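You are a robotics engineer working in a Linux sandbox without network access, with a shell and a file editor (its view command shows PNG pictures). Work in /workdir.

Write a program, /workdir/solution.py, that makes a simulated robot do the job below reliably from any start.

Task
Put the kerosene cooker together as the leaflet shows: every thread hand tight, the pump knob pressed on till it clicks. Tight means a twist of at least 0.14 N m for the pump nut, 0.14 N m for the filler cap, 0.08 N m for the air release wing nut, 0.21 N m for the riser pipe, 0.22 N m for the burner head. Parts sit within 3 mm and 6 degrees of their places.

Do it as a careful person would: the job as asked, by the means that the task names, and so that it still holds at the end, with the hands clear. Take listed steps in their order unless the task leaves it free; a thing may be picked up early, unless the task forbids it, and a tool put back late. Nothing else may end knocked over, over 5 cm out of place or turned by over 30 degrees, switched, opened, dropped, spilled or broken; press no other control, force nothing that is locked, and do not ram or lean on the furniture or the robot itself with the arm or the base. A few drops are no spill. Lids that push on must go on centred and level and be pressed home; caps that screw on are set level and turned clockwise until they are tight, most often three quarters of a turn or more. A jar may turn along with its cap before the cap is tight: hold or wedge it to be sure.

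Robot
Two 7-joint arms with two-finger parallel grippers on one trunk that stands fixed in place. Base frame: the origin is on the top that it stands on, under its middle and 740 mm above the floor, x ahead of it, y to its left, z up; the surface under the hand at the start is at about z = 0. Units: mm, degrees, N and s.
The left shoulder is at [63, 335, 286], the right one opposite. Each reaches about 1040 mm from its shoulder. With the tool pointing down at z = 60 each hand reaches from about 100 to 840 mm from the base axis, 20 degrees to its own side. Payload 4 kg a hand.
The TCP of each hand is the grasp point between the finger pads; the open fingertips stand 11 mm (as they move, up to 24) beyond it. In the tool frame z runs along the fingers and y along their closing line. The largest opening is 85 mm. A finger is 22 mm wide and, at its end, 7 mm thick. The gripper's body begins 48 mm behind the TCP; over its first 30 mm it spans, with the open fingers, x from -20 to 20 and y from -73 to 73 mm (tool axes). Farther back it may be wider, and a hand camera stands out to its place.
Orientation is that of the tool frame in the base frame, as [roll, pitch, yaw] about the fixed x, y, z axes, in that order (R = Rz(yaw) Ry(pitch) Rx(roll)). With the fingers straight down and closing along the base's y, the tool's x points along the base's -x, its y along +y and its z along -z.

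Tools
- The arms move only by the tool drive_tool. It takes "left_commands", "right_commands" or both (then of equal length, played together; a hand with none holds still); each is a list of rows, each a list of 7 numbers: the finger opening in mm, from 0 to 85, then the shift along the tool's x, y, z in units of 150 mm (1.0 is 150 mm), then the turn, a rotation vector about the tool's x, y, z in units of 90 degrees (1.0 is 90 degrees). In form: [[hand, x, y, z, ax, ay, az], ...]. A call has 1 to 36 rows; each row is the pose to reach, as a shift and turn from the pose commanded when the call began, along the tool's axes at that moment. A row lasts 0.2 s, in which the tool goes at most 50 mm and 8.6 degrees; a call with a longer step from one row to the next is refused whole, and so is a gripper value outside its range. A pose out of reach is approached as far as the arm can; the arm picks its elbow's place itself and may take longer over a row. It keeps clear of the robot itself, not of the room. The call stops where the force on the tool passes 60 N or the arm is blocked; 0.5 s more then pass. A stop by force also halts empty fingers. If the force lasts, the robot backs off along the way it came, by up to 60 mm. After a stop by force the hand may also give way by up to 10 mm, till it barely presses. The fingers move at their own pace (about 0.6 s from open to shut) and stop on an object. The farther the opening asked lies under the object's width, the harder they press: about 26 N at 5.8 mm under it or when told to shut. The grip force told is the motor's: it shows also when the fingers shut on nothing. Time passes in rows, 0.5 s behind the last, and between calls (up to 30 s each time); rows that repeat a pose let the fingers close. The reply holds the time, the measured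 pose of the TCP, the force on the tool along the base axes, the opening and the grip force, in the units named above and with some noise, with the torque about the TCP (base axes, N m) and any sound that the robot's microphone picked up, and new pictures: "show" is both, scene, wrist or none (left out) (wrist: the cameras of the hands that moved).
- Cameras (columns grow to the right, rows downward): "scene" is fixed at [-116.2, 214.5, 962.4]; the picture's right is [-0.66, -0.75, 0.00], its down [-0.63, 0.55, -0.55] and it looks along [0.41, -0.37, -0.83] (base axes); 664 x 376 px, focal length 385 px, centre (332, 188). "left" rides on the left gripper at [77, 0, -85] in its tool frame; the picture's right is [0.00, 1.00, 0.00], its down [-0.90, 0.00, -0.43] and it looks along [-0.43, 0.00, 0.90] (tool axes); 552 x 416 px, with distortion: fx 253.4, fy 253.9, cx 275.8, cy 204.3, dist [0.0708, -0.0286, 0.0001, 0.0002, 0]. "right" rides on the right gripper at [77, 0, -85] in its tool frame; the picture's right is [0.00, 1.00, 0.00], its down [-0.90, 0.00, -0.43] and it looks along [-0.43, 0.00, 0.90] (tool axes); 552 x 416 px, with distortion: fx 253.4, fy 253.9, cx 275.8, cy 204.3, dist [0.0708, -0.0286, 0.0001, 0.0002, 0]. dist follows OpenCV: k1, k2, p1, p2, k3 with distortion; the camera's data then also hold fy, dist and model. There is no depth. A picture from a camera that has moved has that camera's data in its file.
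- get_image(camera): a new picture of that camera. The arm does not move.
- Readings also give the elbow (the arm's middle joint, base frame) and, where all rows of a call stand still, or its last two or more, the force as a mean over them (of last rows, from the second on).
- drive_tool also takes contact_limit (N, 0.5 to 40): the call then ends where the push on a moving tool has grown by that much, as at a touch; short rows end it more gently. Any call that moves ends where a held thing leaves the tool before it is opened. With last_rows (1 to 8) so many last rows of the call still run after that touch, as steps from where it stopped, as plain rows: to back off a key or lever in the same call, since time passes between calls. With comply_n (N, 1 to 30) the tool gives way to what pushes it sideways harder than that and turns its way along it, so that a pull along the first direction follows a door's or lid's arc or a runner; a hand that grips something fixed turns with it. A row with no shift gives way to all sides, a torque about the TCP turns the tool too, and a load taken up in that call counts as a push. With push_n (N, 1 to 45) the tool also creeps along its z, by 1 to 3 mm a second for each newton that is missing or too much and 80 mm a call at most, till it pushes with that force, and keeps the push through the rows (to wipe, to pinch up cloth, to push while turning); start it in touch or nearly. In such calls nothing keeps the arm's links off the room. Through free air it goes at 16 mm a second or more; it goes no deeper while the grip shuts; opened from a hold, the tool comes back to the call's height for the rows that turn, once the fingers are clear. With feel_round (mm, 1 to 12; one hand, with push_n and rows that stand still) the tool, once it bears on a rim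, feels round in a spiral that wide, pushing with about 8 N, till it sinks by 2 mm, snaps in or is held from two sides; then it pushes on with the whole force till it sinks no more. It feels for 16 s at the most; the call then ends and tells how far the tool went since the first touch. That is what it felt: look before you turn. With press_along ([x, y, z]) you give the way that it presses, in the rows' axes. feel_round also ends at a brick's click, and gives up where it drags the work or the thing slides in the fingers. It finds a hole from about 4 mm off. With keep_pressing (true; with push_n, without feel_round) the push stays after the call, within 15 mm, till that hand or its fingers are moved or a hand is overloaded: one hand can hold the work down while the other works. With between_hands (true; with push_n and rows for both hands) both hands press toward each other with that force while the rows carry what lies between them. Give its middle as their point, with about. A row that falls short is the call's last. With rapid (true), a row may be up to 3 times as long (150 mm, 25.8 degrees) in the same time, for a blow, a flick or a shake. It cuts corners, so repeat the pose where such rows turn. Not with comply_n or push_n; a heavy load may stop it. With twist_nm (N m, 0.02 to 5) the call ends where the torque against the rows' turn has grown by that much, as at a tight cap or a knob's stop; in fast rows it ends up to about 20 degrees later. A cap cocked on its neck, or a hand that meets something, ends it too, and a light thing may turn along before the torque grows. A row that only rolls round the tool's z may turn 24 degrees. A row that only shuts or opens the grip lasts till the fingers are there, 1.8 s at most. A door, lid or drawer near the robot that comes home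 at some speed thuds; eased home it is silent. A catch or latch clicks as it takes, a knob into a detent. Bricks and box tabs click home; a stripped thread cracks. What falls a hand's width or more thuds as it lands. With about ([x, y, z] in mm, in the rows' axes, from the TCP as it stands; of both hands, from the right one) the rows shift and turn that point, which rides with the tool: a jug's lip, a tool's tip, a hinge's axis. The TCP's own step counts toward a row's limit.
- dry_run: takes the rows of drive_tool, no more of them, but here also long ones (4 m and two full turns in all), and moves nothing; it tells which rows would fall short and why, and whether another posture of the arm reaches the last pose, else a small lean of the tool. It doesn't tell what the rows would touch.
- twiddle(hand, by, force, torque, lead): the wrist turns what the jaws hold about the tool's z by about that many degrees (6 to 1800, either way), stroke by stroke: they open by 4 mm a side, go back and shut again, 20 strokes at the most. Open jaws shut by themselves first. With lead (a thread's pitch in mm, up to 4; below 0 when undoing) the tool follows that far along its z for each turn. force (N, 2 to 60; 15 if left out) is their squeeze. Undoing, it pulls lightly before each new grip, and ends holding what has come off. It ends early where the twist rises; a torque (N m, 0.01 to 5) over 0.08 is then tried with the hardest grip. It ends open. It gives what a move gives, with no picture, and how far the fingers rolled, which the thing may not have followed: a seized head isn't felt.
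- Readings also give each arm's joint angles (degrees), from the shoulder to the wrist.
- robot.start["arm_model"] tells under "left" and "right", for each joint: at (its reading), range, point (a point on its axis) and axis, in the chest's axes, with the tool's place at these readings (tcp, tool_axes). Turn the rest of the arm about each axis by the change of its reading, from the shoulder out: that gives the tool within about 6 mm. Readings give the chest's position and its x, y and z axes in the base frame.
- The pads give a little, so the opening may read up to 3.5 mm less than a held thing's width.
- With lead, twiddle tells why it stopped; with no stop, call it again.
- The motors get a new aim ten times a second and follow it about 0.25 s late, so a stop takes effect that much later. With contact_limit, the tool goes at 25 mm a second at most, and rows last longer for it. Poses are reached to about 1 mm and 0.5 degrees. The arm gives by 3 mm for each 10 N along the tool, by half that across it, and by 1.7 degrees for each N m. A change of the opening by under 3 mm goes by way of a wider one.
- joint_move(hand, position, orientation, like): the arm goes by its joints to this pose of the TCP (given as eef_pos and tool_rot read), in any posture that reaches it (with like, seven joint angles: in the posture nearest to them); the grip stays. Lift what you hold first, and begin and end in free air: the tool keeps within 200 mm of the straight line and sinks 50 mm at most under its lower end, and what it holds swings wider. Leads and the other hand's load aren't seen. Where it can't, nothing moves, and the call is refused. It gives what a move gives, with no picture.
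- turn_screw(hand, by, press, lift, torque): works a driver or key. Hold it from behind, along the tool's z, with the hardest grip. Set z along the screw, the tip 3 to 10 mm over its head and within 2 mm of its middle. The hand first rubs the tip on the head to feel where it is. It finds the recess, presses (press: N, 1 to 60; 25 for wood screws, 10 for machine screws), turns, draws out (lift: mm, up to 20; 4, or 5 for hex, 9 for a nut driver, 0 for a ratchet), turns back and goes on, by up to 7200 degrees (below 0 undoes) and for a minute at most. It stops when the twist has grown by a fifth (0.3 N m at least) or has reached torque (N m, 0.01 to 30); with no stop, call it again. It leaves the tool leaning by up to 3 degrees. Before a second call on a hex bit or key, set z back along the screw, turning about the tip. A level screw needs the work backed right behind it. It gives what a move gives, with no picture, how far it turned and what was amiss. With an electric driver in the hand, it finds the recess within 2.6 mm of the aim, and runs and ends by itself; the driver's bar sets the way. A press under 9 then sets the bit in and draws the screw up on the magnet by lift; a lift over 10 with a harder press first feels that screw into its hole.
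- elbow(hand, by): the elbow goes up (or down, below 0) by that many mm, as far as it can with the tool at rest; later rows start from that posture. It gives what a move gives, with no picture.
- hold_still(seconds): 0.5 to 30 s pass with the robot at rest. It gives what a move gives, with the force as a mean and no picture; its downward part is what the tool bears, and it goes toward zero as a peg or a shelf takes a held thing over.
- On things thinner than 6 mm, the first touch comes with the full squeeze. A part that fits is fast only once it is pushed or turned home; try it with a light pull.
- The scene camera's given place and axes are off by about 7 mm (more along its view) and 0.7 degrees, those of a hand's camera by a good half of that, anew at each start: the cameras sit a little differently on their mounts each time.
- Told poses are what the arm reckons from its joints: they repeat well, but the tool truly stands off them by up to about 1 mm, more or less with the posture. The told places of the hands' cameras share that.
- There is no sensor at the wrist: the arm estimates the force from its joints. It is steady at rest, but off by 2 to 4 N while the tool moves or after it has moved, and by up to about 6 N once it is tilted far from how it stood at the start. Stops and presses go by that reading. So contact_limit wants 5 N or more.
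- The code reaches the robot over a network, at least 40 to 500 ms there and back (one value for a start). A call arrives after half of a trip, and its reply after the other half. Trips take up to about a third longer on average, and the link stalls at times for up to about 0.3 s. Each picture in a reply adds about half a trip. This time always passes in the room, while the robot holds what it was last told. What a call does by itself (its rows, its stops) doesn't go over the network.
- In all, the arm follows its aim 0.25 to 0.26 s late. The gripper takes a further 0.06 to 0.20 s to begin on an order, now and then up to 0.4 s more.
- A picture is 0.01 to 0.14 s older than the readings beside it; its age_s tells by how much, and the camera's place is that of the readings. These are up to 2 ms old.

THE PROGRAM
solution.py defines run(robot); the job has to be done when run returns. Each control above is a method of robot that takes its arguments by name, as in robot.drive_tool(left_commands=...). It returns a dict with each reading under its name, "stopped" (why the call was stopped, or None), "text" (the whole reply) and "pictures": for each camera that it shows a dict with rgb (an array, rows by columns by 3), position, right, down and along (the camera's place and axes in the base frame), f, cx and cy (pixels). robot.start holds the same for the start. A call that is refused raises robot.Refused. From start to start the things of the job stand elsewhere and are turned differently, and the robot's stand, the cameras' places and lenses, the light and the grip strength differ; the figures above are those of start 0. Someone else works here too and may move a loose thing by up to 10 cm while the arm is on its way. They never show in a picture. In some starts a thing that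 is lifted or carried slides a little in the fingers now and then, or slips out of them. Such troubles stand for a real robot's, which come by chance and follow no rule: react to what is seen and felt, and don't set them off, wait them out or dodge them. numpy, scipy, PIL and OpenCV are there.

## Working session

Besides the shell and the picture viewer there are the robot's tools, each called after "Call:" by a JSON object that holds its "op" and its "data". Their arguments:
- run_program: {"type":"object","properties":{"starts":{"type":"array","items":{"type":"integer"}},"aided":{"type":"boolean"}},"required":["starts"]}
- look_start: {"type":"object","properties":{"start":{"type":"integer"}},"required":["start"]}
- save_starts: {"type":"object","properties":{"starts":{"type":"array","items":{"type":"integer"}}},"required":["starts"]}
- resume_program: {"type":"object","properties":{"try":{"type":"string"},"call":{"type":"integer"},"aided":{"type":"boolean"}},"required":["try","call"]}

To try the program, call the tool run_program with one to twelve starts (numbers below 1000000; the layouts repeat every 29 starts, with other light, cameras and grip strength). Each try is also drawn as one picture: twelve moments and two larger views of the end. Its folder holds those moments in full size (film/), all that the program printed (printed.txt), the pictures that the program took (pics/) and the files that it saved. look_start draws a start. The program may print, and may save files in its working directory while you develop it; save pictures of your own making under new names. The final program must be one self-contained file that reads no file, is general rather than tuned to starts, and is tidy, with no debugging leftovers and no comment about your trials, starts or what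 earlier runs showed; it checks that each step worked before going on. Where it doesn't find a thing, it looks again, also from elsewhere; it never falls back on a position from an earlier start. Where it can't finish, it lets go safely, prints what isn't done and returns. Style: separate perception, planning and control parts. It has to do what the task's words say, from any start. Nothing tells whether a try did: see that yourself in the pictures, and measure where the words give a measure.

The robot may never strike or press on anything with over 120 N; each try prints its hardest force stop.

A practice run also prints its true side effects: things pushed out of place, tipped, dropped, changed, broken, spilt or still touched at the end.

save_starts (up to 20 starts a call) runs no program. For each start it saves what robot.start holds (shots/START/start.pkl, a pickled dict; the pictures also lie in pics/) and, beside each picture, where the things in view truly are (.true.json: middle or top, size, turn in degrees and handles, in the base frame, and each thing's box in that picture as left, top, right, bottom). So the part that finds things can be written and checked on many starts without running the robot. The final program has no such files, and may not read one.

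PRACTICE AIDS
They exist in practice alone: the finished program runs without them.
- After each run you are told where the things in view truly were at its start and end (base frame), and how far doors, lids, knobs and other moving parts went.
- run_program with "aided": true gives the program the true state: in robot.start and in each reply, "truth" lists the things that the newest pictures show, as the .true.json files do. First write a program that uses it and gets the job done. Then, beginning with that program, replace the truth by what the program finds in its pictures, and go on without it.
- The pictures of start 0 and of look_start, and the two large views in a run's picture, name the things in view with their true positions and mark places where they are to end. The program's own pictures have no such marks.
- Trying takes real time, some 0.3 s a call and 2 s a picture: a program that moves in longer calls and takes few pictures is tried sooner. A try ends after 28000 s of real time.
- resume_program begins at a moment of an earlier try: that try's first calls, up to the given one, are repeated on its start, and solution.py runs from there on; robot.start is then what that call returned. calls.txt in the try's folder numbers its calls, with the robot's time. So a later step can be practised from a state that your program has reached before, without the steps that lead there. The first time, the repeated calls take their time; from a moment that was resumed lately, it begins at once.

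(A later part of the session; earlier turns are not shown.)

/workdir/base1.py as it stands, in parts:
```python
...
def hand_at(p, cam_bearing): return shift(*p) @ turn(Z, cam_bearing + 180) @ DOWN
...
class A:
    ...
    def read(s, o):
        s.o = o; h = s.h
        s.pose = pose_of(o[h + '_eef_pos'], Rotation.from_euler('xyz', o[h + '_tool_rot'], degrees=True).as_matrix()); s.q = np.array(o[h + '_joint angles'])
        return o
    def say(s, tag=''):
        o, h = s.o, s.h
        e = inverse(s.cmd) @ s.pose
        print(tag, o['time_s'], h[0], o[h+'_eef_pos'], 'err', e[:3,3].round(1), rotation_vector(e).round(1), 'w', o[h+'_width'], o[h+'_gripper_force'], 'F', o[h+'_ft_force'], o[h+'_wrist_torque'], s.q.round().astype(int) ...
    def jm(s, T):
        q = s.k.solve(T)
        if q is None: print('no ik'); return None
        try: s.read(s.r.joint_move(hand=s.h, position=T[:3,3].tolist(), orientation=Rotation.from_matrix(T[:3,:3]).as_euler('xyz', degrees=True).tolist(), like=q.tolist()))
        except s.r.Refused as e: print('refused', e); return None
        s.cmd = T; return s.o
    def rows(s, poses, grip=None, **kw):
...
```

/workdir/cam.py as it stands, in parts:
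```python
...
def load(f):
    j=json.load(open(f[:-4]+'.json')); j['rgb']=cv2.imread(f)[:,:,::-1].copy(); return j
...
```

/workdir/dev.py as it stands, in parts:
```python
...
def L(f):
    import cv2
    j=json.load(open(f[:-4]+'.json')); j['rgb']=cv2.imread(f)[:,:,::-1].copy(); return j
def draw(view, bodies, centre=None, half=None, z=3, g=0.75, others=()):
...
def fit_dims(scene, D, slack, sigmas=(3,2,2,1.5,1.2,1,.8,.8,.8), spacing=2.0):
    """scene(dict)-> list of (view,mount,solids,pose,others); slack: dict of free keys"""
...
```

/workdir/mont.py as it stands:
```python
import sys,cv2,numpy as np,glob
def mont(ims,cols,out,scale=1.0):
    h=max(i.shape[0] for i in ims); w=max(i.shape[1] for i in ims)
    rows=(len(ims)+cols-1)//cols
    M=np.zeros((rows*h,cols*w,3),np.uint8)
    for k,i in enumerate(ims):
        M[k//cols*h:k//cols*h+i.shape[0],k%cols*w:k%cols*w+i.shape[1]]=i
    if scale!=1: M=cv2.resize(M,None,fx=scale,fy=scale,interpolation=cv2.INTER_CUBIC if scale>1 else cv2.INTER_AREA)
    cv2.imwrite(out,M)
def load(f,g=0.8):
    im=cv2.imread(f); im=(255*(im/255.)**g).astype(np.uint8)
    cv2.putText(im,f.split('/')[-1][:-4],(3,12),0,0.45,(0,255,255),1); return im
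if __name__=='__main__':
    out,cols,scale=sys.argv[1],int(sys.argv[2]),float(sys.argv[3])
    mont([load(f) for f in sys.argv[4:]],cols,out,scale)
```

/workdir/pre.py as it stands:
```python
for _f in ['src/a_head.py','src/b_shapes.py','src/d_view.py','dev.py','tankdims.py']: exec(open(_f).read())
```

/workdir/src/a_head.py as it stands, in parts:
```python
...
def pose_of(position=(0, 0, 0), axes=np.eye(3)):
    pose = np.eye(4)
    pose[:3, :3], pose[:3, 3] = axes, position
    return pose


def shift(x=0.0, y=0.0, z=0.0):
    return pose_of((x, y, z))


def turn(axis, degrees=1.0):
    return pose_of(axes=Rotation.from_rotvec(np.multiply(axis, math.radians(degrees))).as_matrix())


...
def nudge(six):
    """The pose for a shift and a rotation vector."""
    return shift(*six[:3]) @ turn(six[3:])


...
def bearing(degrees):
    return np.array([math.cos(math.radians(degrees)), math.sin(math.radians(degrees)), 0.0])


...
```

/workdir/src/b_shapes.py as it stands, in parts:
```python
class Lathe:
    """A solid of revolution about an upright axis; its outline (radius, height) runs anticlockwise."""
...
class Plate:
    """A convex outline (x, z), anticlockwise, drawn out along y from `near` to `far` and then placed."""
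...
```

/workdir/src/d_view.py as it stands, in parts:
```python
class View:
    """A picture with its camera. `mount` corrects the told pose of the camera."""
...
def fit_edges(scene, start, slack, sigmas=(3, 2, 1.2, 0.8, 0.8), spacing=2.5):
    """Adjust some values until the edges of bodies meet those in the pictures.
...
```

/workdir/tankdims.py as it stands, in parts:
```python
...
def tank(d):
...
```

View /workdir/tmp/m1.png

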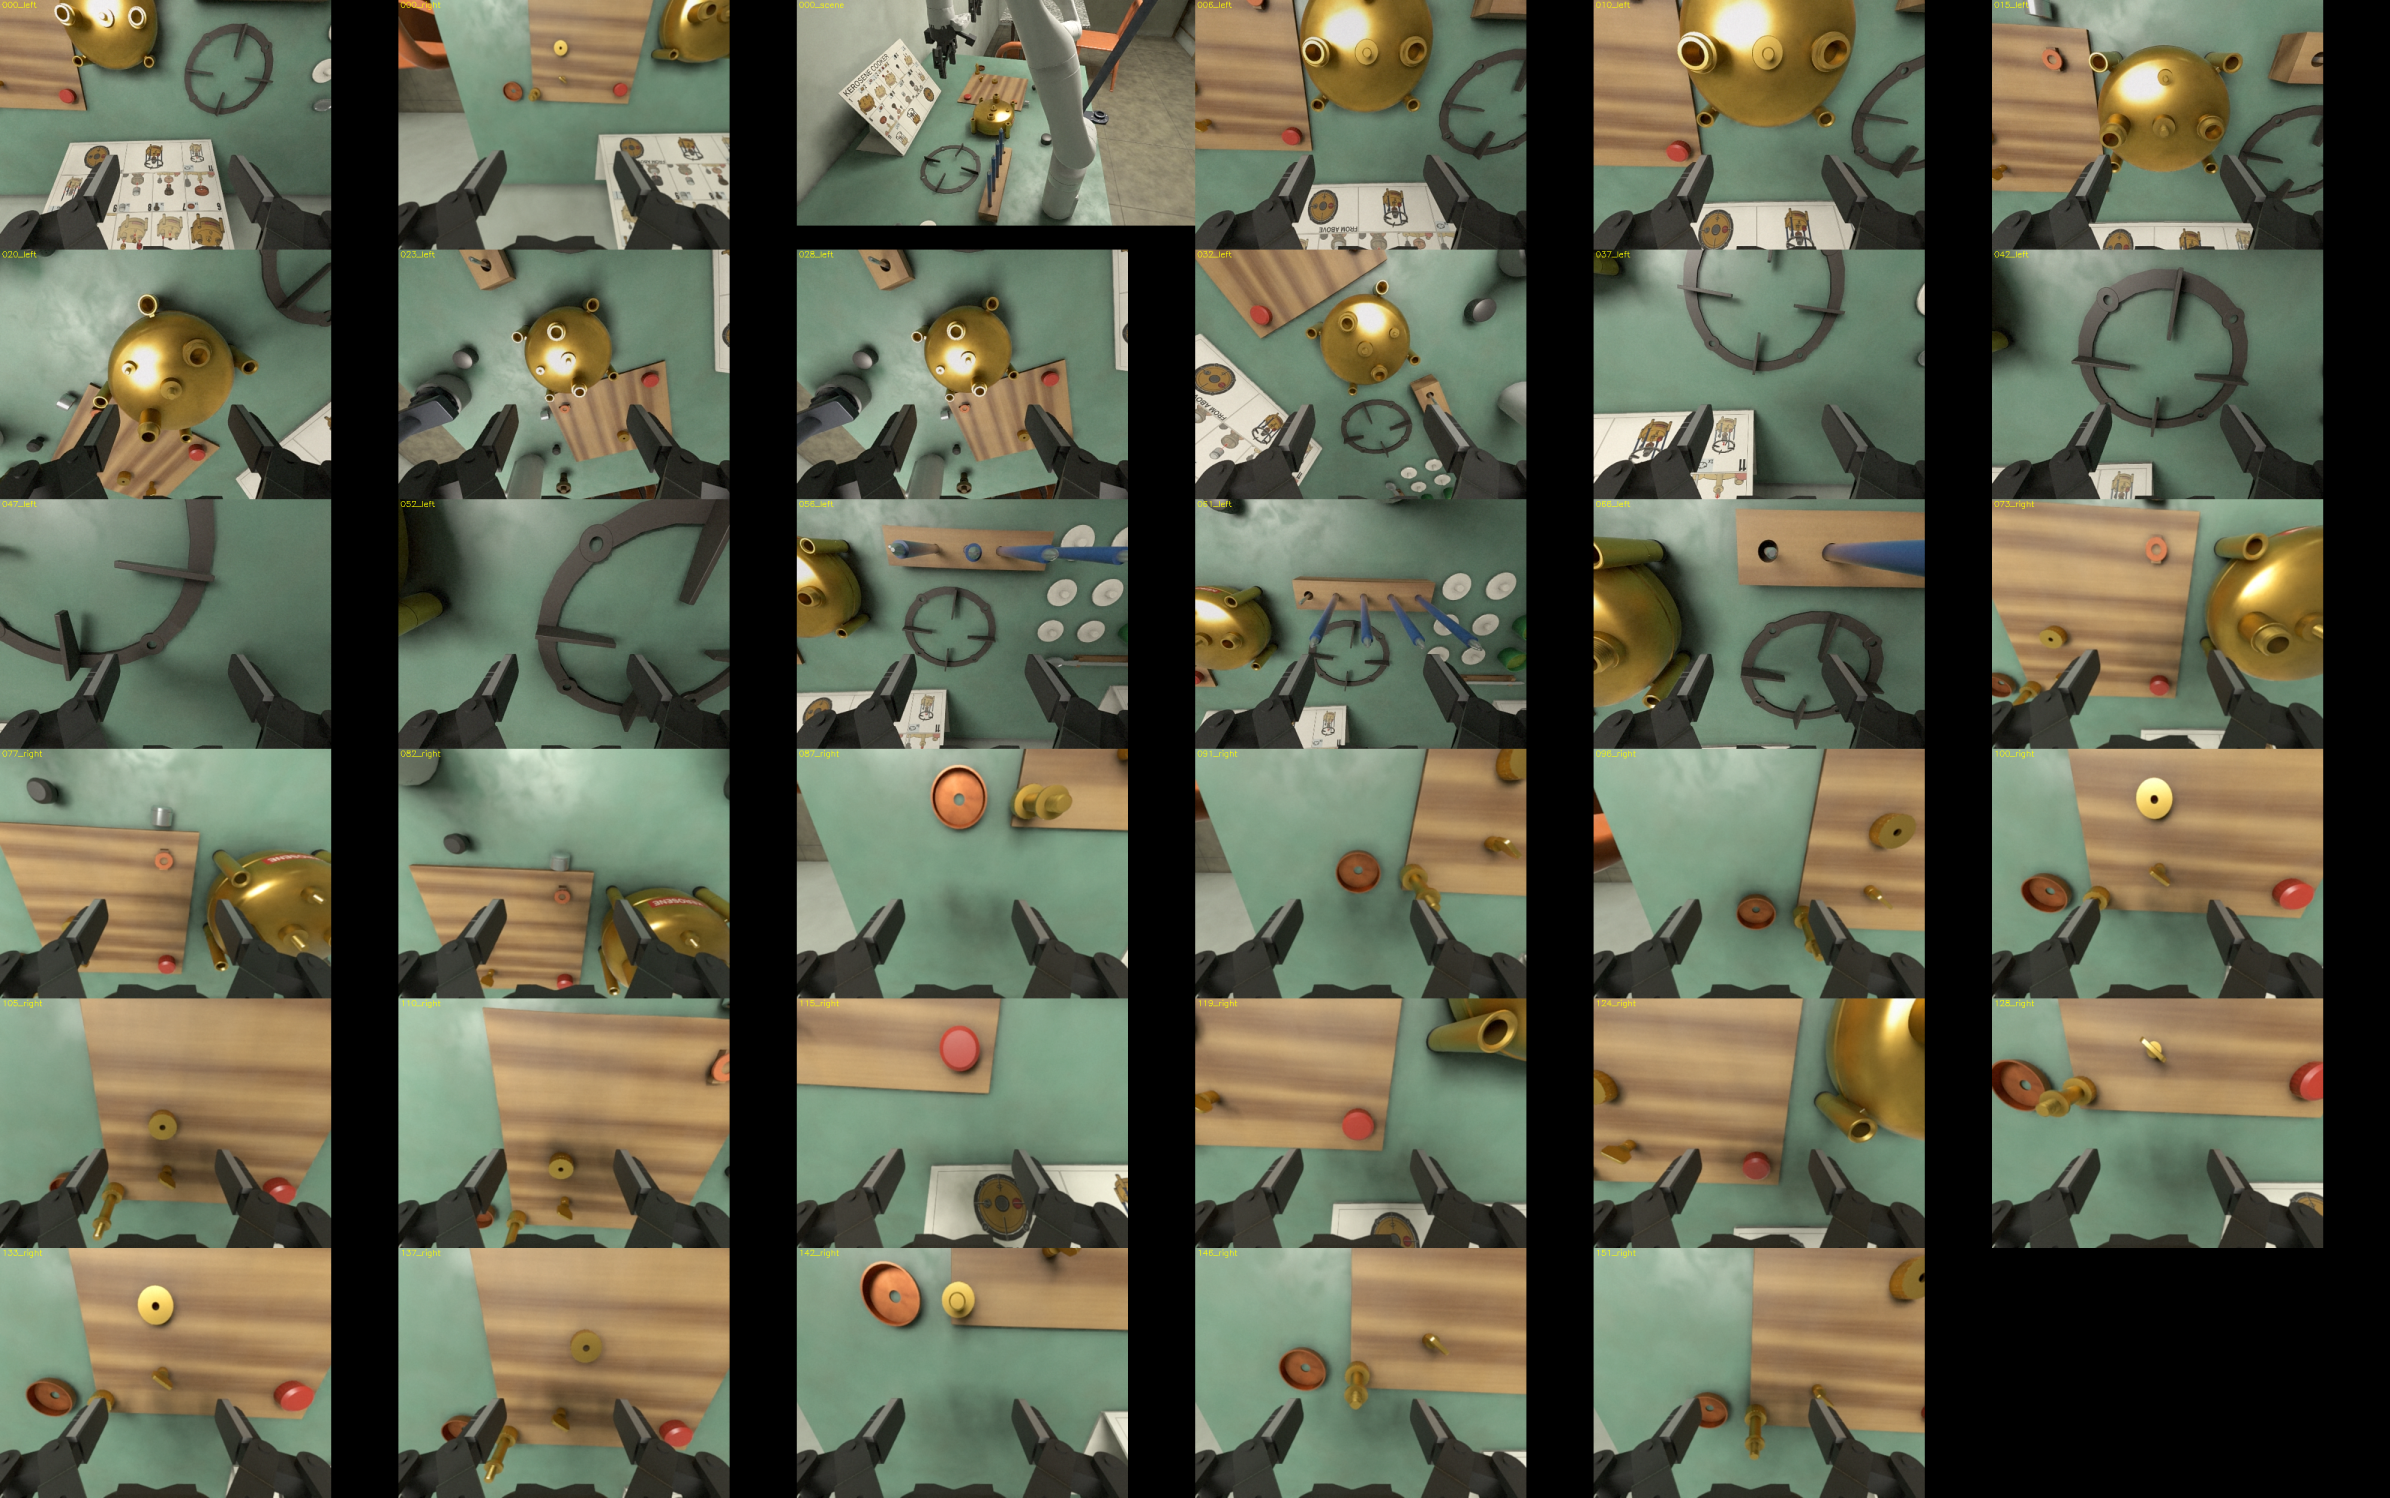

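View /workdir/tmp/m2.png

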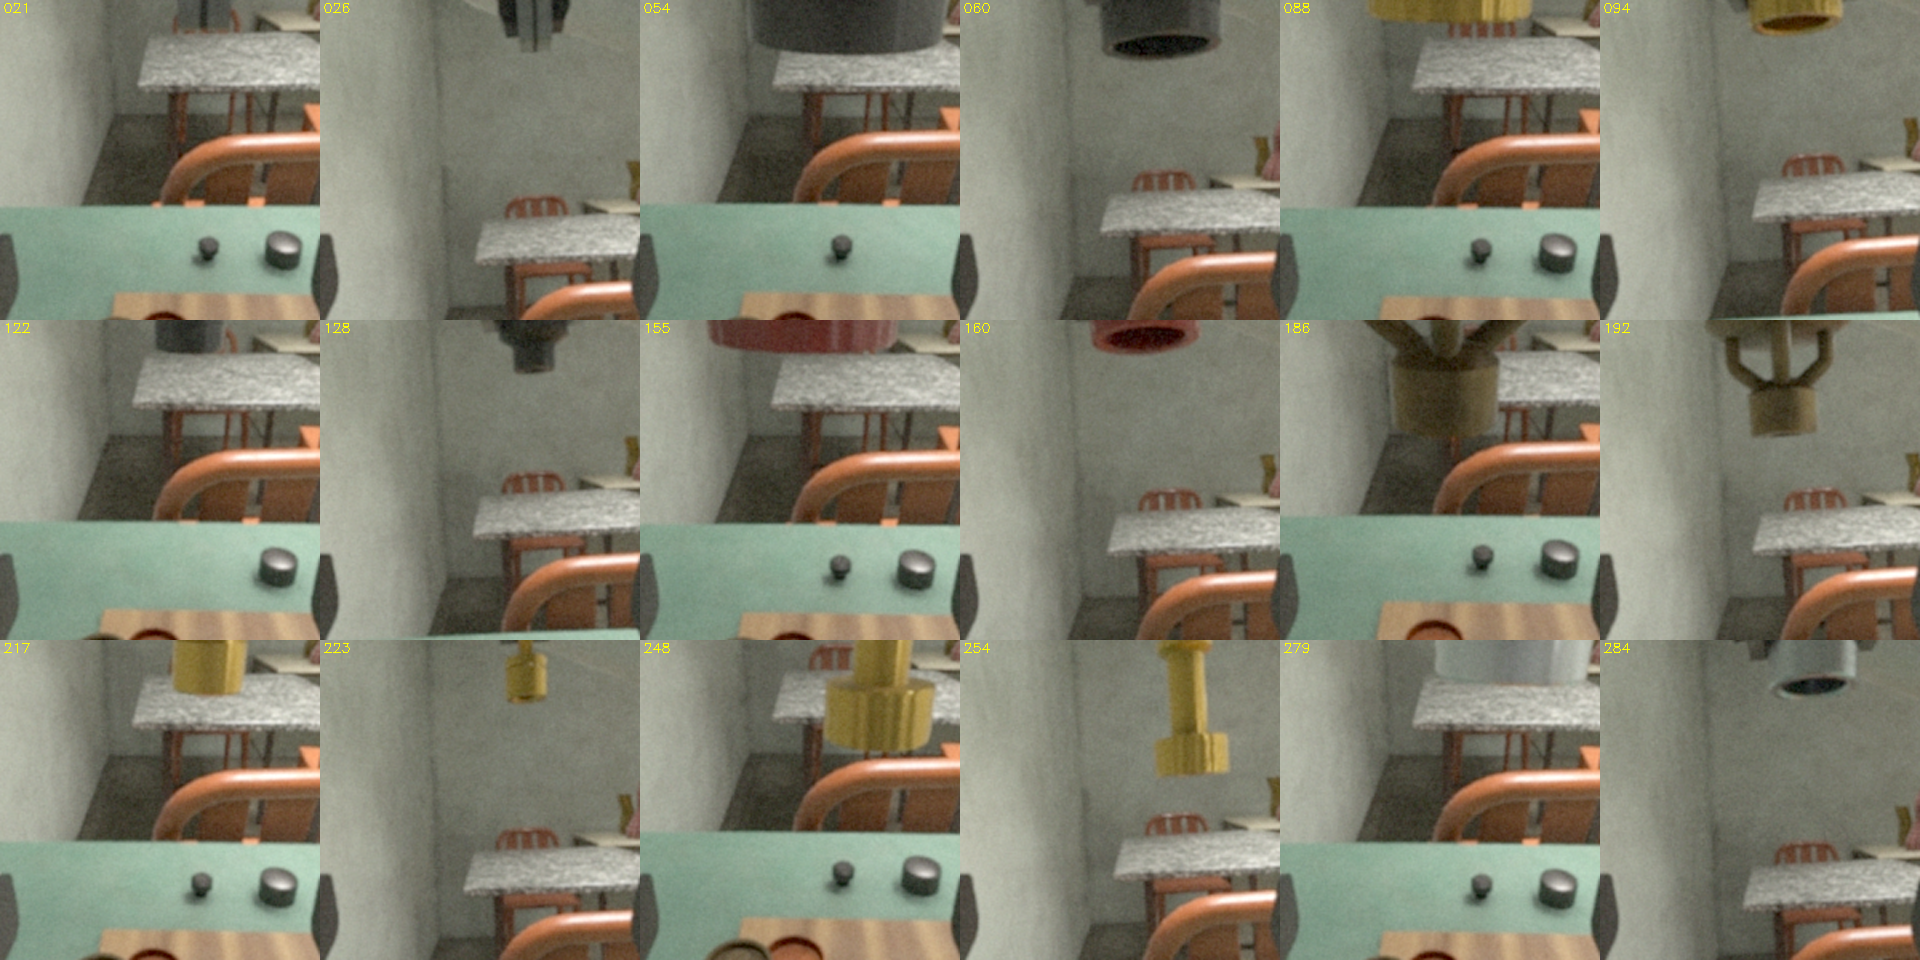

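```bash
cd /workdir; python - <<'E'
exec(open('pre.py').read())
def cr(f,x,y,h,z,g=0.6):
    im=cv2.imread(f); M=np.array([[z,0,-(x-h)*z],[0,z,-(y-h)*z]],float)
    im=cv2.warpAffine(im,M,(int(2*h*z),)*2,flags=cv2.INTER_CUBIC); return (255*(im/255.)**g).astype(np.uint8)
p='runs/005_start17/pics/'; q='runs/006_start20/pics/'
ims=[cr(p+'042_left.png',290,170,160,1.5),cr(p+'052_left.png',340,80,60,4),cr(p+'047_left.png',150,230,100,2.4),cr(p+'073_right.png',275,85,30,8),
cr(p+'061_left.png',200,240,30,8),cr(p+'066_left.png',292,88,30,8),cr(p+'061_left.png',185,165,20,12),cr(q+'186_left.png',276,100,100,2.4),cr(q+'173_right.png',276,150,60,4),cr(q+'179_right.png',276,250,100,2.4),cr(q+'248_left.png',290,100,100,2.4),cr(q+'192_left.png',290,100,100,2.4)]
mont(ims,4,'tmp/m2.png')
E
```

```text
(no output)
```

View /workdir/tmp/m2.png

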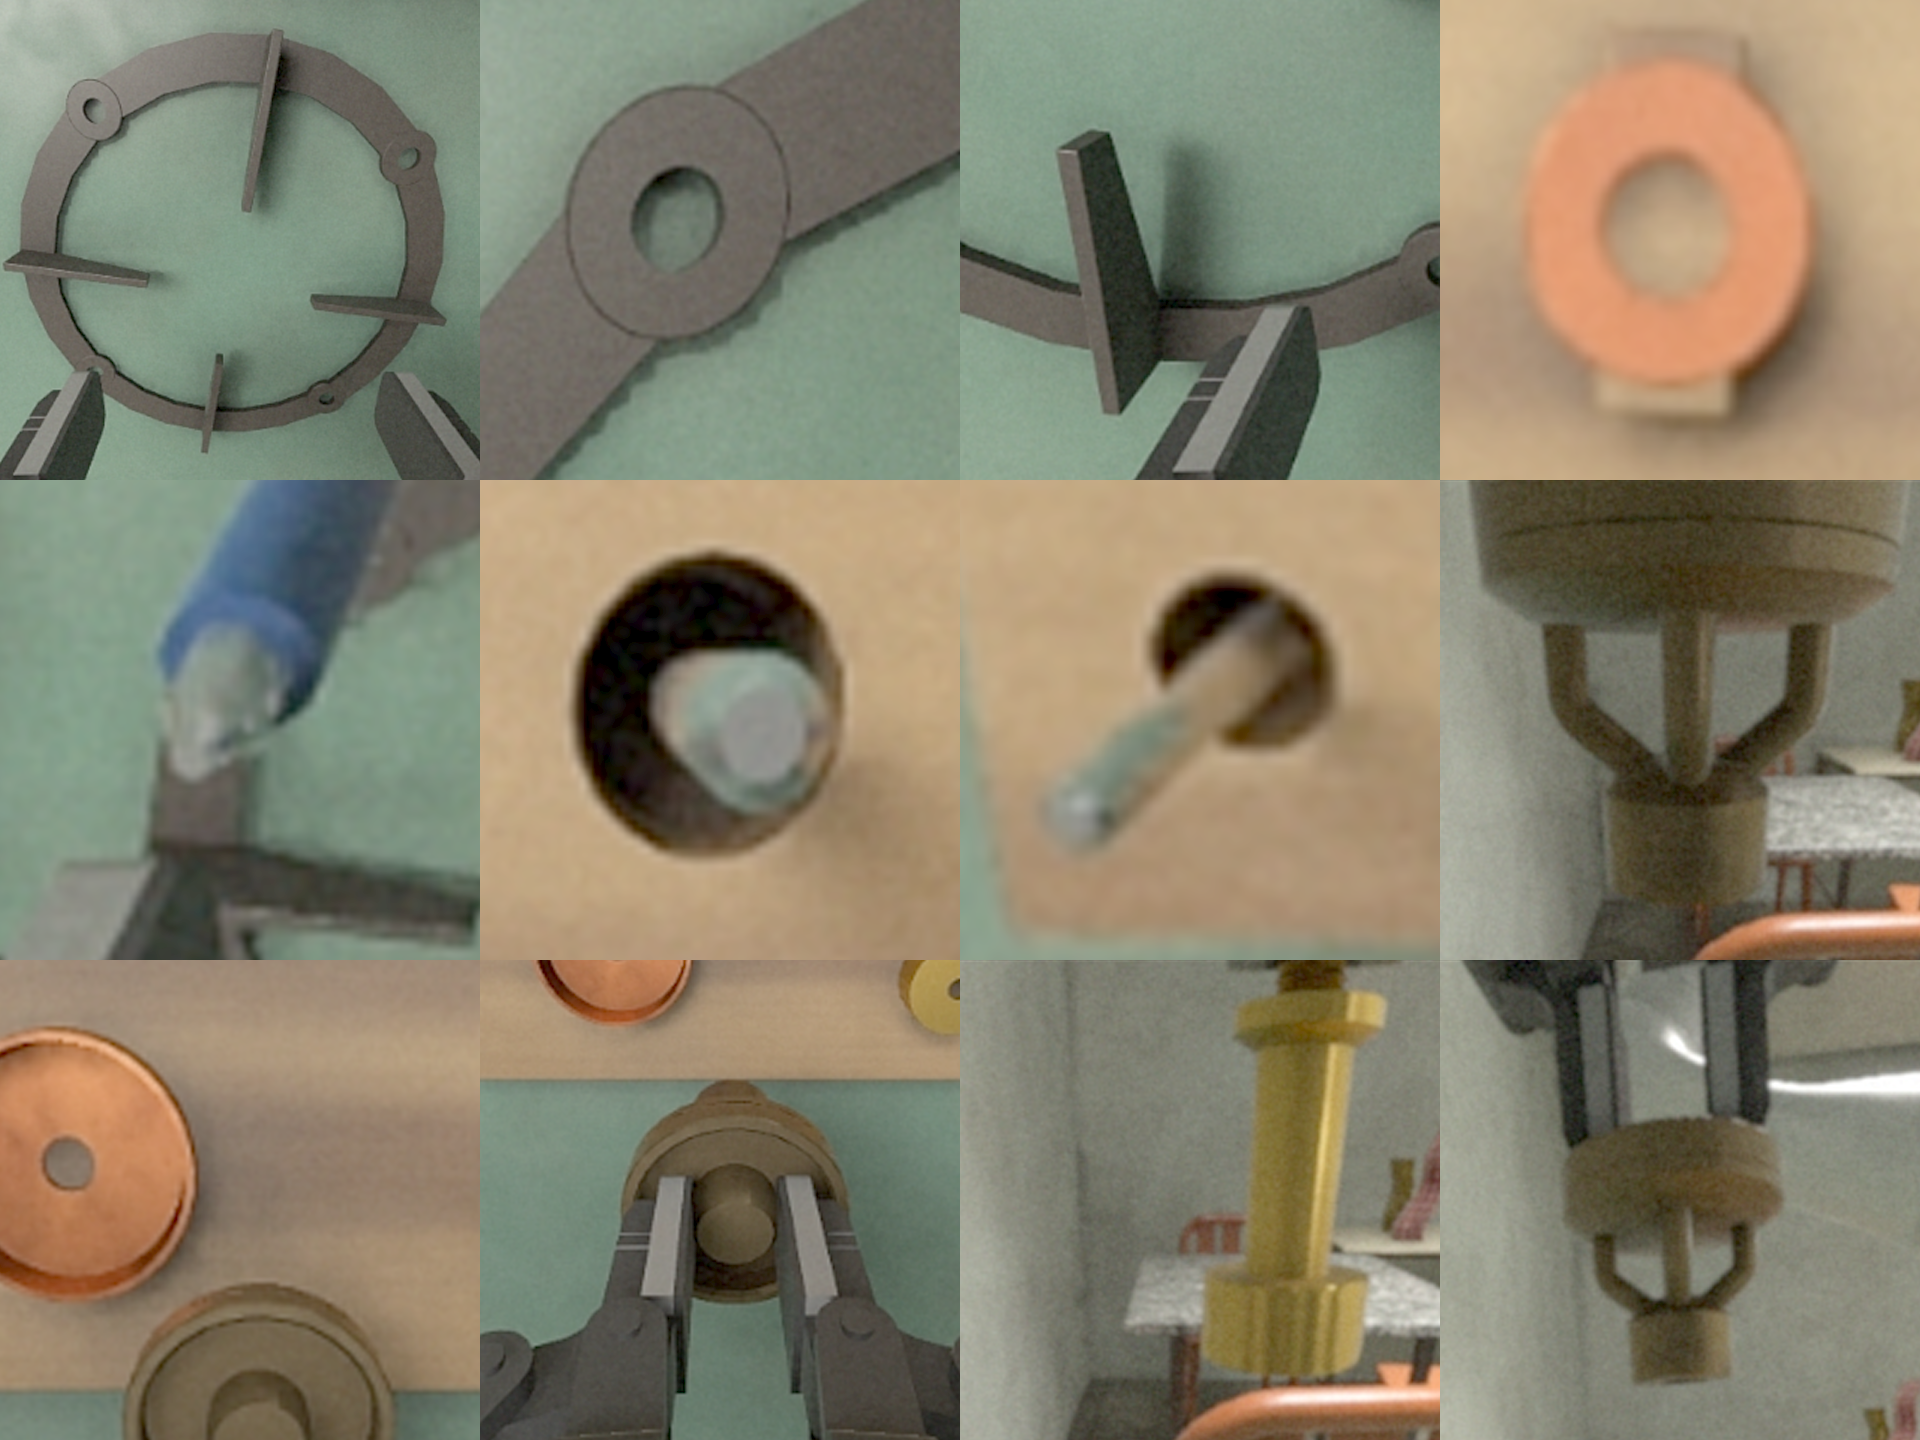

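```bash
cd /workdir; cat > f1.py <<'E'
exec(open('pre.py').read())
p='runs/005_start17/pics/'; q='runs/006_start20/pics/'
tr={}
for st in (17,20):
    tr[st]={}
    for c in ('scene','left','right'):
        for t in json.load(open(f'shots/{st}/pics/000_{c}.true.json'))['things']: tr[st][t['name']+(str(t['centre'][1]) if 'leg' in t['name'] else '')]=t
for n,t in tr[17].items(): print(n,t['centre'],t['yaw'],t['foot_top_z'])
S=tank(D); t=tr[17]['cooker tank']
vs=[View(L(p+f'{k:03d}_left.png')) for k in (6,10,15,20,23,32)]
T=lambda v: shift(v[0],v[1])@turn(Z,v[2])
f=fit_edges(lambda v:[(w,nudge(v[3:]),S,T(v),()) for w in vs],[*t['centre'][:2],t['yaw'],0,0,0,0,0,0],[1,1,1,5,5,5,.5,.5,.5],(8,6,5,4,3,2,1.5,1,.8,.8))
print(f); ML=nudge(f.values[3:])
def pan(d):
    s=[Lathe([(d['ri'],0),(d['ro'],0),(d['ro'],d['h']),(d['ri'],d['h'])])]
    for k in range(4):
        s.append(Lathe([(d['hi'],0),(d['eo'],0),(d['eo'],d['eh']),(d['hi'],d['eh'])],97*bearing(45+90*k)[:2]))
        s.append(Plate([(d['x2'],d['h']),(d['x1'],d['h']),(d['x1'],22),(d['x0'],22),(d['x0'],d['z0'])],-d['t'],d['t'],turn(Z,90*k)))
    return s
t=tr[17]['pan support']
P=dict(ri=88,ro=104,h=4,hi=4.2,eo=10.5,eh=4.2,x2=88,x1=105,x0=45,z0=16,t=2,x=t['centre'][0],y=t['centre'][1],a=t['yaw'])
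vs=[View(L(p+f'{k:03d}_left.png')) for k in (37,42,47,52,56,66)]
P=fit_dims(lambda d:[(w,ML,pan(d),shift(d['x'],d['y'])@turn(Z,d['a']),()) for w in vs],P,{k:(2 if k not in('z0','x2','x0') else 5) for k in P},(6,5,4,3,2,2,1.5,1,.8,.8))
ims=[draw(w,[(pan(P),shift(P['x'],P['y'])@turn(Z,P['a']))],z=2) for w in vs[:4]]
mont(ims,2,'tmp/m2.png')
pickle.dump((tr,ML),open('tmp/f1.pkl','wb'))
E
python f1.py
```

```text
cooker tank [321.0, 0.0, 57.0] -90.0 [0.0, 113.0]
pump plunger [251.0, 184.0, 46.0] -91.0 [6.0, 86.0]
priming dish [482.0, -436.0, 7.0] 177.0 [0.0, 13.0]
inner burner cap [196.0, -153.0, 13.0] 83.0 [-3.0, 29.0]
outer burner cap [101.0, 64.0, 15.0] 42.0 [0.0, 29.0]
cooker leg392.0 [256.0, 392.0, 106.0] -91.0 [6.0, 205.0]
cooker leg340.0 [255.0, 340.0, 106.0] -91.0 [6.0, 205.0]
cooker leg288.0 [254.0, 288.0, 106.0] -91.0 [6.0, 205.0]
cooker leg236.0 [253.0, 236.0, 106.0] -91.0 [6.0, 205.0]
pan support [425.0, 253.0, 11.0] -8.0 [0.0, 22.0]
pump nut [375.0, -303.0, 16.0] 131.0 [8.0, 23.0]
pump knob [172.0, -287.0, 13.0] 52.0 [0.0, 25.0]
filler cap [475.0, -144.0, 17.0] 119.0 [8.0, 25.0]
air release wing nut [446.0, -298.0, 22.0] 51.0 [8.0, 36.0]
riser pipe [484.0, -373.0, 40.0] -149.0 [8.0, 71.0]
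cooker leaflet [712.0, 30.0, 133.0] -89.0 [0.0, 265.0]
Fit(values=array([320.42,   1.26, -91.98,  -3.64,  -5.1 ,  -0.59,  -0.33,  -0.79,   1.7 ]), support=0.5413960791843164, count=4490, spread=array([0.05, 0.05, 0.06, 0.16, 0.15, 0.09, 0.04, 0.04, 0.06]))
support 0.3973305286832562
{'ri': 87.72, 'ro': 106.24, 'h': 0.96, 'hi': 3.33, 'eo': 11.25, 'eh': 4.24, 'x2': 88.99, 'x1': 104.42, 'x0': 43.45, 'z0': 11.15, 't': 1.68, 'x': 425.78, 'y': 254.63, 'a': -9.04}
```

```bash
cd /workdir; python - <<'E'
import pickle
s=pickle.load(open('shots/20/start.pkl','rb'))
print([k for k in s]); print({k:(v if k!='rgb' else v.shape) for k,v in s['pictures']['left'].items()}); print(s['arm_model']['right'])
E
cat > e5.py <<'E'
def run(robot):
    import pickle
    arms = {h: A(robot, h) for h in ('left', 'right')}
    l, r = arms['left'], arms['right']
    log = []
    def shot(a):
        o = robot.get_image(camera=a.h); log.append(o)
    r.jm(hand_at([400, -200, 330], 0)); r.say()
    l.jm(pose_of([400, 130, 400], np.c_[[0, 0, 1.], [-1, 0, 0], [0, -1, 0]]) @ turn(Y, 15)); l.say()
    for b in (0, -90, 90):
        r.jm(hand_at([400, -200, 330], b))
        for g in ((85, 45, 5) if b else (85,)):
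            r.rows([r.cmd] * 3, grip=g); shot(l); shot(r)
    pickle.dump(log, open('log.pkl', 'wb'))
E
cat src/a_head.py src/f_kin.py base1.py e5.py > solution.py
```

```text
['stopped', 'text', 'time_s', 'left_eef_pos', 'left_tool_rot', 'left_ft_force', 'left_wrist_torque', 'left_width', 'left_gripper_force', 'left_joint angles', 'left_elbow', 'right_eef_pos', 'right_tool_rot', 'right_ft_force', 'right_wrist_torque', 'right_width', 'right_gripper_force', 'right_joint angles', 'right_elbow', 'chest position', 'chest axes', 'pictures', 'arm_model']
{'position': array([366.6, 123. , 390.7]), 'right': array([1.e-03, 1.e+00, 7.e-04]), 'down': array([ 0.9025, -0.0013,  0.4307]), 'along': array([ 4.307e-01,  2.000e-04, -9.025e-01]), 'f': 253.4, 'cx': 275.8, 'cy': 204.3, 'fy': 253.9, 'dist': array([ 0.0708, -0.0286,  0.0001,  0.0002,  0.    ]), 'model': 'radial', 'age_s': 0.042, 'rgb': (416, 552, 3)}
{'at': [-45.94, 37.03, -87.21, 90.93, 37.08, 87.56, 137.52], 'range': [[-175.0, 175.0], [-126.0, 126.0], [-175.0, 175.0], [2.0, 145.0], [-175.0, 175.0], [-117.0, 117.0], [-175.0, 175.0]], 'point': [[60.0, -330.0, -128.3], [56.1, -333.7, 0.0], [139.7, -429.2, 168.0], [224.4, -516.4, 339.8], [374.9, -372.2, 334.8], [453.0, -300.7, 330.3], [453.1, -300.7, 162.9]], 'axis': [[0.0, 0.0, 1.0], [0.7187, 0.6954, 0.0], [-0.4188, 0.4328, -0.7983], [-0.5194, 0.6069, 0.6015], [-0.738, -0.6735, 0.0423], [-0.6741, 0.7386, -0.0011], [-0.001, 0.0006, 1.0]], 'slides': [False, False, False, False, False, False, False], 'tcp': [453.2, -300.8, 20.8], 'tool_axes': [[-1.0, 0.0017, -0.001], [0.0017, 1.0, -0.0006], [0.001, -0.0006, -1.0]]}
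```

Call:
{"op": "run_program", "data": {"starts": [20]}}

```text
start 20: the program ran to its end; ended at 36 s after 26 calls; force stops 0; side effects: none; picture: runs/008_start20/film.png
truly, at the start (base frame, mm): cooker tank middle [398.0, 37.0, 57.0], turned 16.0 degrees; fibre washer middle [219.0, -137.0, 18.0], turned -90.0 degrees; priming dish middle [379.0, -308.0, 15.0], turned -29.0 degrees; inner burner cap middle [82.0, -75.0, 11.0], turned -95.0 degrees; outer burner cap middle [290.0, -424.0, 15.0], turned -101.0 degrees; cooker leg middle [199.0, 404.0, 106.0], turned -80.0 degrees; cooker leg middle [208.0, 353.0, 106.0], turned -80.0 degrees; cooker leg middle [218.0, 301.0, 106.0], turned -80.0 degrees; cooker leg middle [227.0, 250.0, 106.0], turned -80.0 degrees; pan support middle [428.0, 315.0, 11.0], turned 103.0 degrees; pump nut middle [441.0, -186.0, 16.0], turned -28.0 degrees; pump knob middle [377.0, -426.0, 13.0], turned -27.0 degrees; filler cap middle [478.0, -112.0, 17.0], turned -4.0 degrees; air release wing nut middle [221.0, -19.0, 14.0], turned -18.0 degrees; riser pipe middle [213.0, -412.0, 32.0], turned -160.0 degrees; burner head middle [467.0, -260.0, 34.0], turned -84.0 degrees
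truly, at the end (base frame, mm): cooker tank middle [398.0, 37.0, 57.0], turned 16.0 degrees; fibre washer middle [219.0, -137.0, 18.0], turned -90.0 degrees; priming dish middle [379.0, -308.0, 15.0], turned -29.0 degrees; inner burner cap middle [82.0, -75.0, 11.0], turned -95.0 degrees; outer burner cap middle [290.0, -424.0, 15.0], turned -101.0 degrees; cooker leg middle [199.0, 404.0, 106.0], turned -80.0 degrees; cooker leg middle [208.0, 353.0, 106.0], turned -80.0 degrees; cooker leg middle [218.0, 301.0, 106.0], turned -80.0 degrees; cooker leg middle [227.0, 250.0, 106.0], turned -80.0 degrees; pan support middle [428.0, 315.0, 11.0], turned 103.0 degrees; pump nut middle [441.0, -186.0, 16.0], turned -28.0 degrees; pump knob middle [377.0, -426.0, 13.0], turned -27.0 degrees; filler cap middle [478.0, -112.0, 17.0], turned -4.0 degrees; air release wing nut middle [221.0, -19.0, 14.0], turned -18.0 degrees; riser pipe middle [213.0, -412.0, 32.0], turned -160.0 degrees; burner head middle [467.0, -260.0, 34.0], turned -84.0 degrees
 8.7 r [400.3, -200.3, 329.5] err [0.3 0.3 0.5] [-0.2 -0.2 -0.3] w 85.1 0.0 F [-0.7, 0.4, -0.9] [-0.15, -0.18, -0.02] [ 18   8  -3  94   0  79 -21]  
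refused it found no way there; nothing moved
 0.0 l [442.9, 122.2, 307.1] err [0. 0. 0.] [0. 0. 0.] w 85.1 0.1 F [0.0, 0.0, 0.0] [0.0, 0.0, 0.0] [  7  21 -31  84  11  78 142]  {'arm_model': {'left': {'at': [7.11, 20.72, -30.6, 84.13, 10.6, 78.06, 141.75], 'range': [[-175.0, 175.0], [-126.0, 126.0], [-175.0, 175.0], [2.0, 145.0], [-175.0, 175.0], [-117.0, 117.0], [-175.0, 175.0]], 'point': [[60.0, 330.0, -128.3], [60.7, 335.3, 0.0], [135.3, 332.4, 196.8], [205.5, 318.2, 394.7], [361.8, 186.8, 352.7], [443.1, 122.4, 330.7], [442.9, 122.3, 163.3]], 'axis': [[0.0, 0.0, -1.0], [0.1238, 0.9923, 0.0], [0.3511, -0.0438, 0.9353], [0.579, 0.7952, -0.1801], [0.7679, -0.6061, -0.2072], [0.6195, 0.785, -0.0002], [-0.0005, 0.0001, -1.0]], 'slides': [False, False, False, False, False, False, False], 'tcp': [442.8, 122.3, 21.2], 'tool_axes': [[-1.0, 0.0005, 0.0005], [0.0005, 1.0, 0.0001], [-0.0005, 0.0001, -1.0]]}, 'right': {'at': [-45.94, 37.03, -87.21, 90.93, 37.08, 87.56, 137.52], 'range': [[-175.0, 175.0], [-126.0, 126.0], [-175.0, 175.0], [2.0, 145.0], [-175.0, 175.0], [-117.0, 117.0], [-175.0, 175.0]], 'point': [[60.0, -330.0, -128.3], [56.1, -333.7, 0.0], [139.7, -429.2, 168.0], [224.4, -516.4, 339.8], [374.9, -372.2, 334.8], [453.0, -300.7, 330.3], [453.1, -300.7, 162.9]], 'axis': [[0.0, 0.0, 1.0], [0.7187, 0.6954, 0.0], [-0.4188, 0.4328, -0.7983], [-0.5194, 0.6069, 0.6015], [-0.738, -0.6735, 0.0423], [-0.6741, 0.7386, -0.0011], [-0.001, 0.0006, 1.0]], 'slides': [False, False, False, False, False, False, False], 'tcp': [453.2, -300.8, 20.8], 'tool_axes': [[-1.0, 0.0017, -0.001], [0.0017, 1.0, -0.0006], [0.001, -0.0006, -1.0]]}}}
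```

```bash
cd /workdir; python mont.py tmp/m1.png 4 0.8 runs/008_start20/pics/0[0-9][1-9]*.png runs/008_start20/pics/0[1-9]0*.png; ls runs/008_start20/pics/*.png | wc -l
```

```text
17
```

View /workdir/runs/008_start20/film.png

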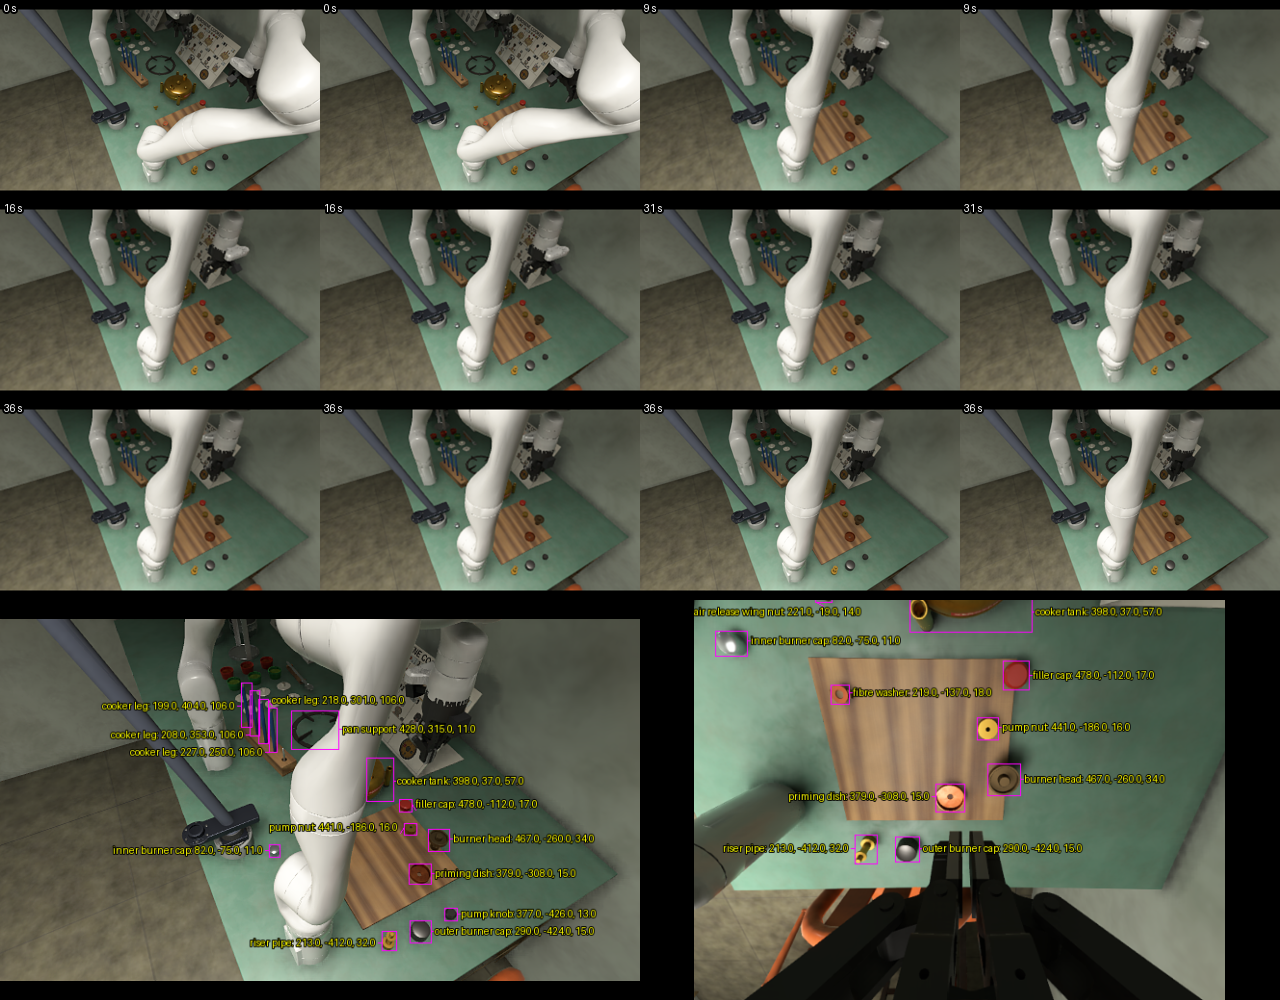

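```bash
cd /workdir; ls runs/008_start20/pics/*.png | xargs -n1 basename | tr '\n' ' '; python - <<'E'
exec(open('pre.py').read())
log=pickle.load(open('runs/008_start20/log.pkl','rb'))
ims=[]
for o in log:
    for c,p in o['pictures'].items():
        ims.append((255*(p['rgb'][:,:,::-1]/255.)**.6).astype(np.uint8))
mont([ims[k] for k in (0,2,8,3,5,7)],3,'tmp/m1.png')
print(log[0].keys()); print(log[0]['text'][:1500])
E
```

```text
000_left.png 000_right.png 000_scene.png 006_left.png 007_right.png 011_left.png 012_right.png 014_left.png 015_right.png 017_left.png 018_right.png 022_left.png 023_right.png 025_left.png 026_right.png 029_left.png 030_right.png dict_keys(['stopped', 'text', 'taken', 'pictures'])
taken
```

View /workdir/tmp/m1.png

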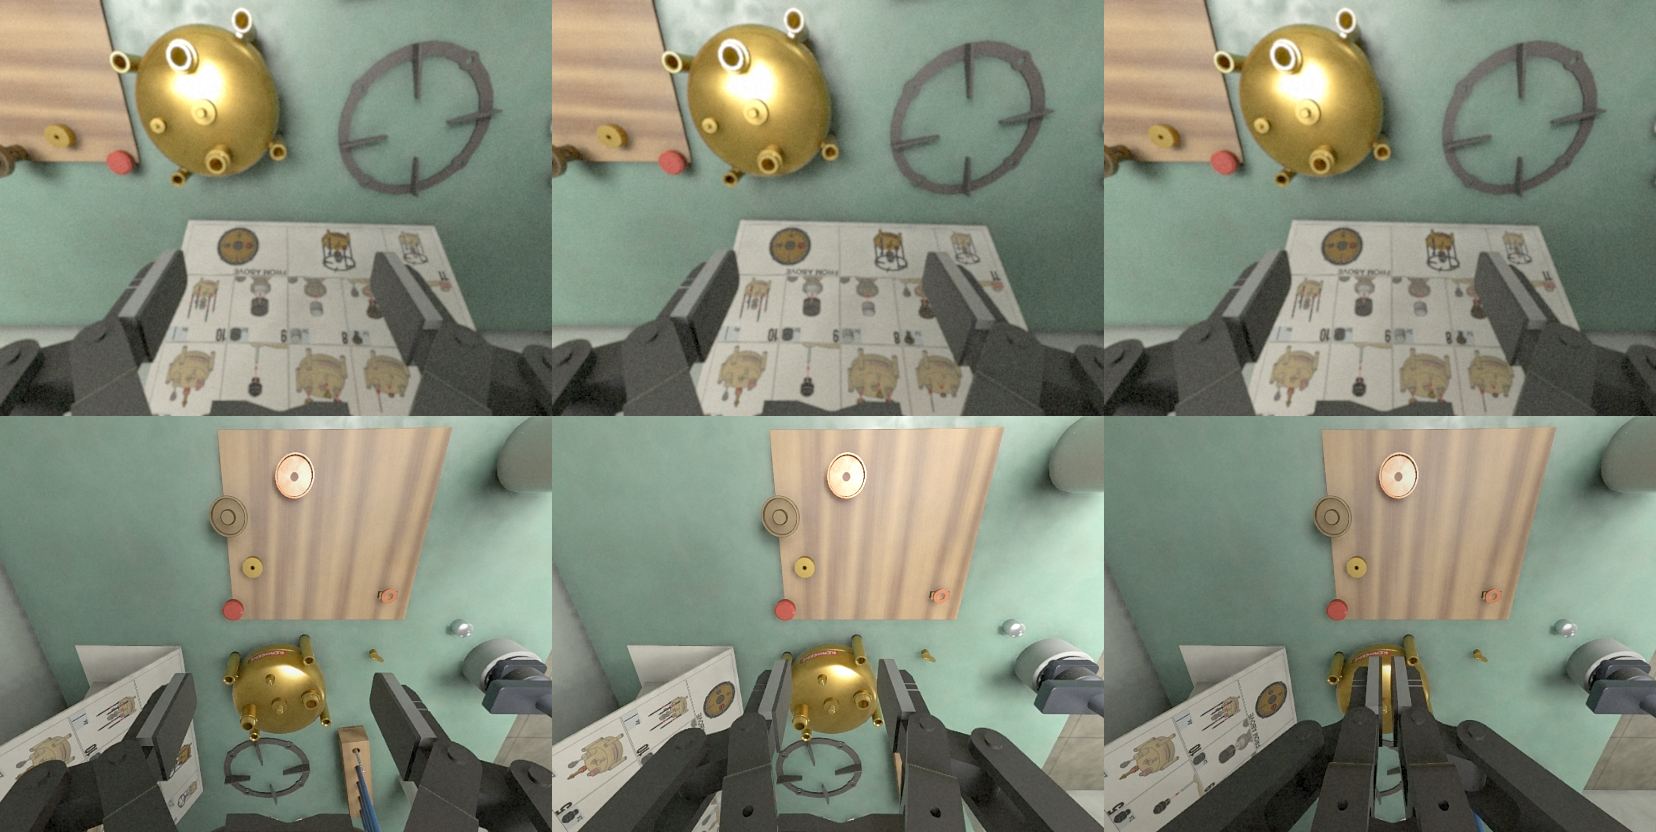

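```bash
cd /workdir; cat runs/008_start20/calls.txt | cut -c1-200 | head -20; python - <<'E'
import pickle
log=pickle.load(open('runs/008_start20/log.pkl','rb')); print(log[0]['taken'], {k:v for k,v in log[0]['pictures']['left'].items() if k!='rgb'})
E
```

```text
1 8.7 s joint_move
2 9.5 s joint_move
3 10.7 s drive_tool
4 10.7 s get_image
5 10.8 s get_image
6 16.1 s joint_move
7 17.3 s drive_tool
8 17.3 s get_image
9 17.4 s get_image
10 19.0 s drive_tool
11 19.1 s get_image
12 19.2 s get_image
13 20.8 s drive_tool
14 20.8 s get_image
15 20.9 s get_image
16 30.7 s joint_move
17 32.5 s drive_tool
18 32.5 s get_image
19 32.6 s get_image
20 34.2 s drive_tool
 {'position': array([366.6, 123. , 390.7]), 'right': array([1.e-03, 1.e+00, 7.e-04]), 'down': array([ 0.9025, -0.0013,  0.4306]), 'along': array([ 4.306e-01,  2.000e-04, -9.025e-01]), 'f': 253.4, 'cx': 275.8, 'cy': 204.3, 'fy': 253.9, 'dist': array([ 0.0708, -0.0286,  0.0001,  0.0002,  0.    ]), 'model': 'radial', 'age_s': 0.048}
```

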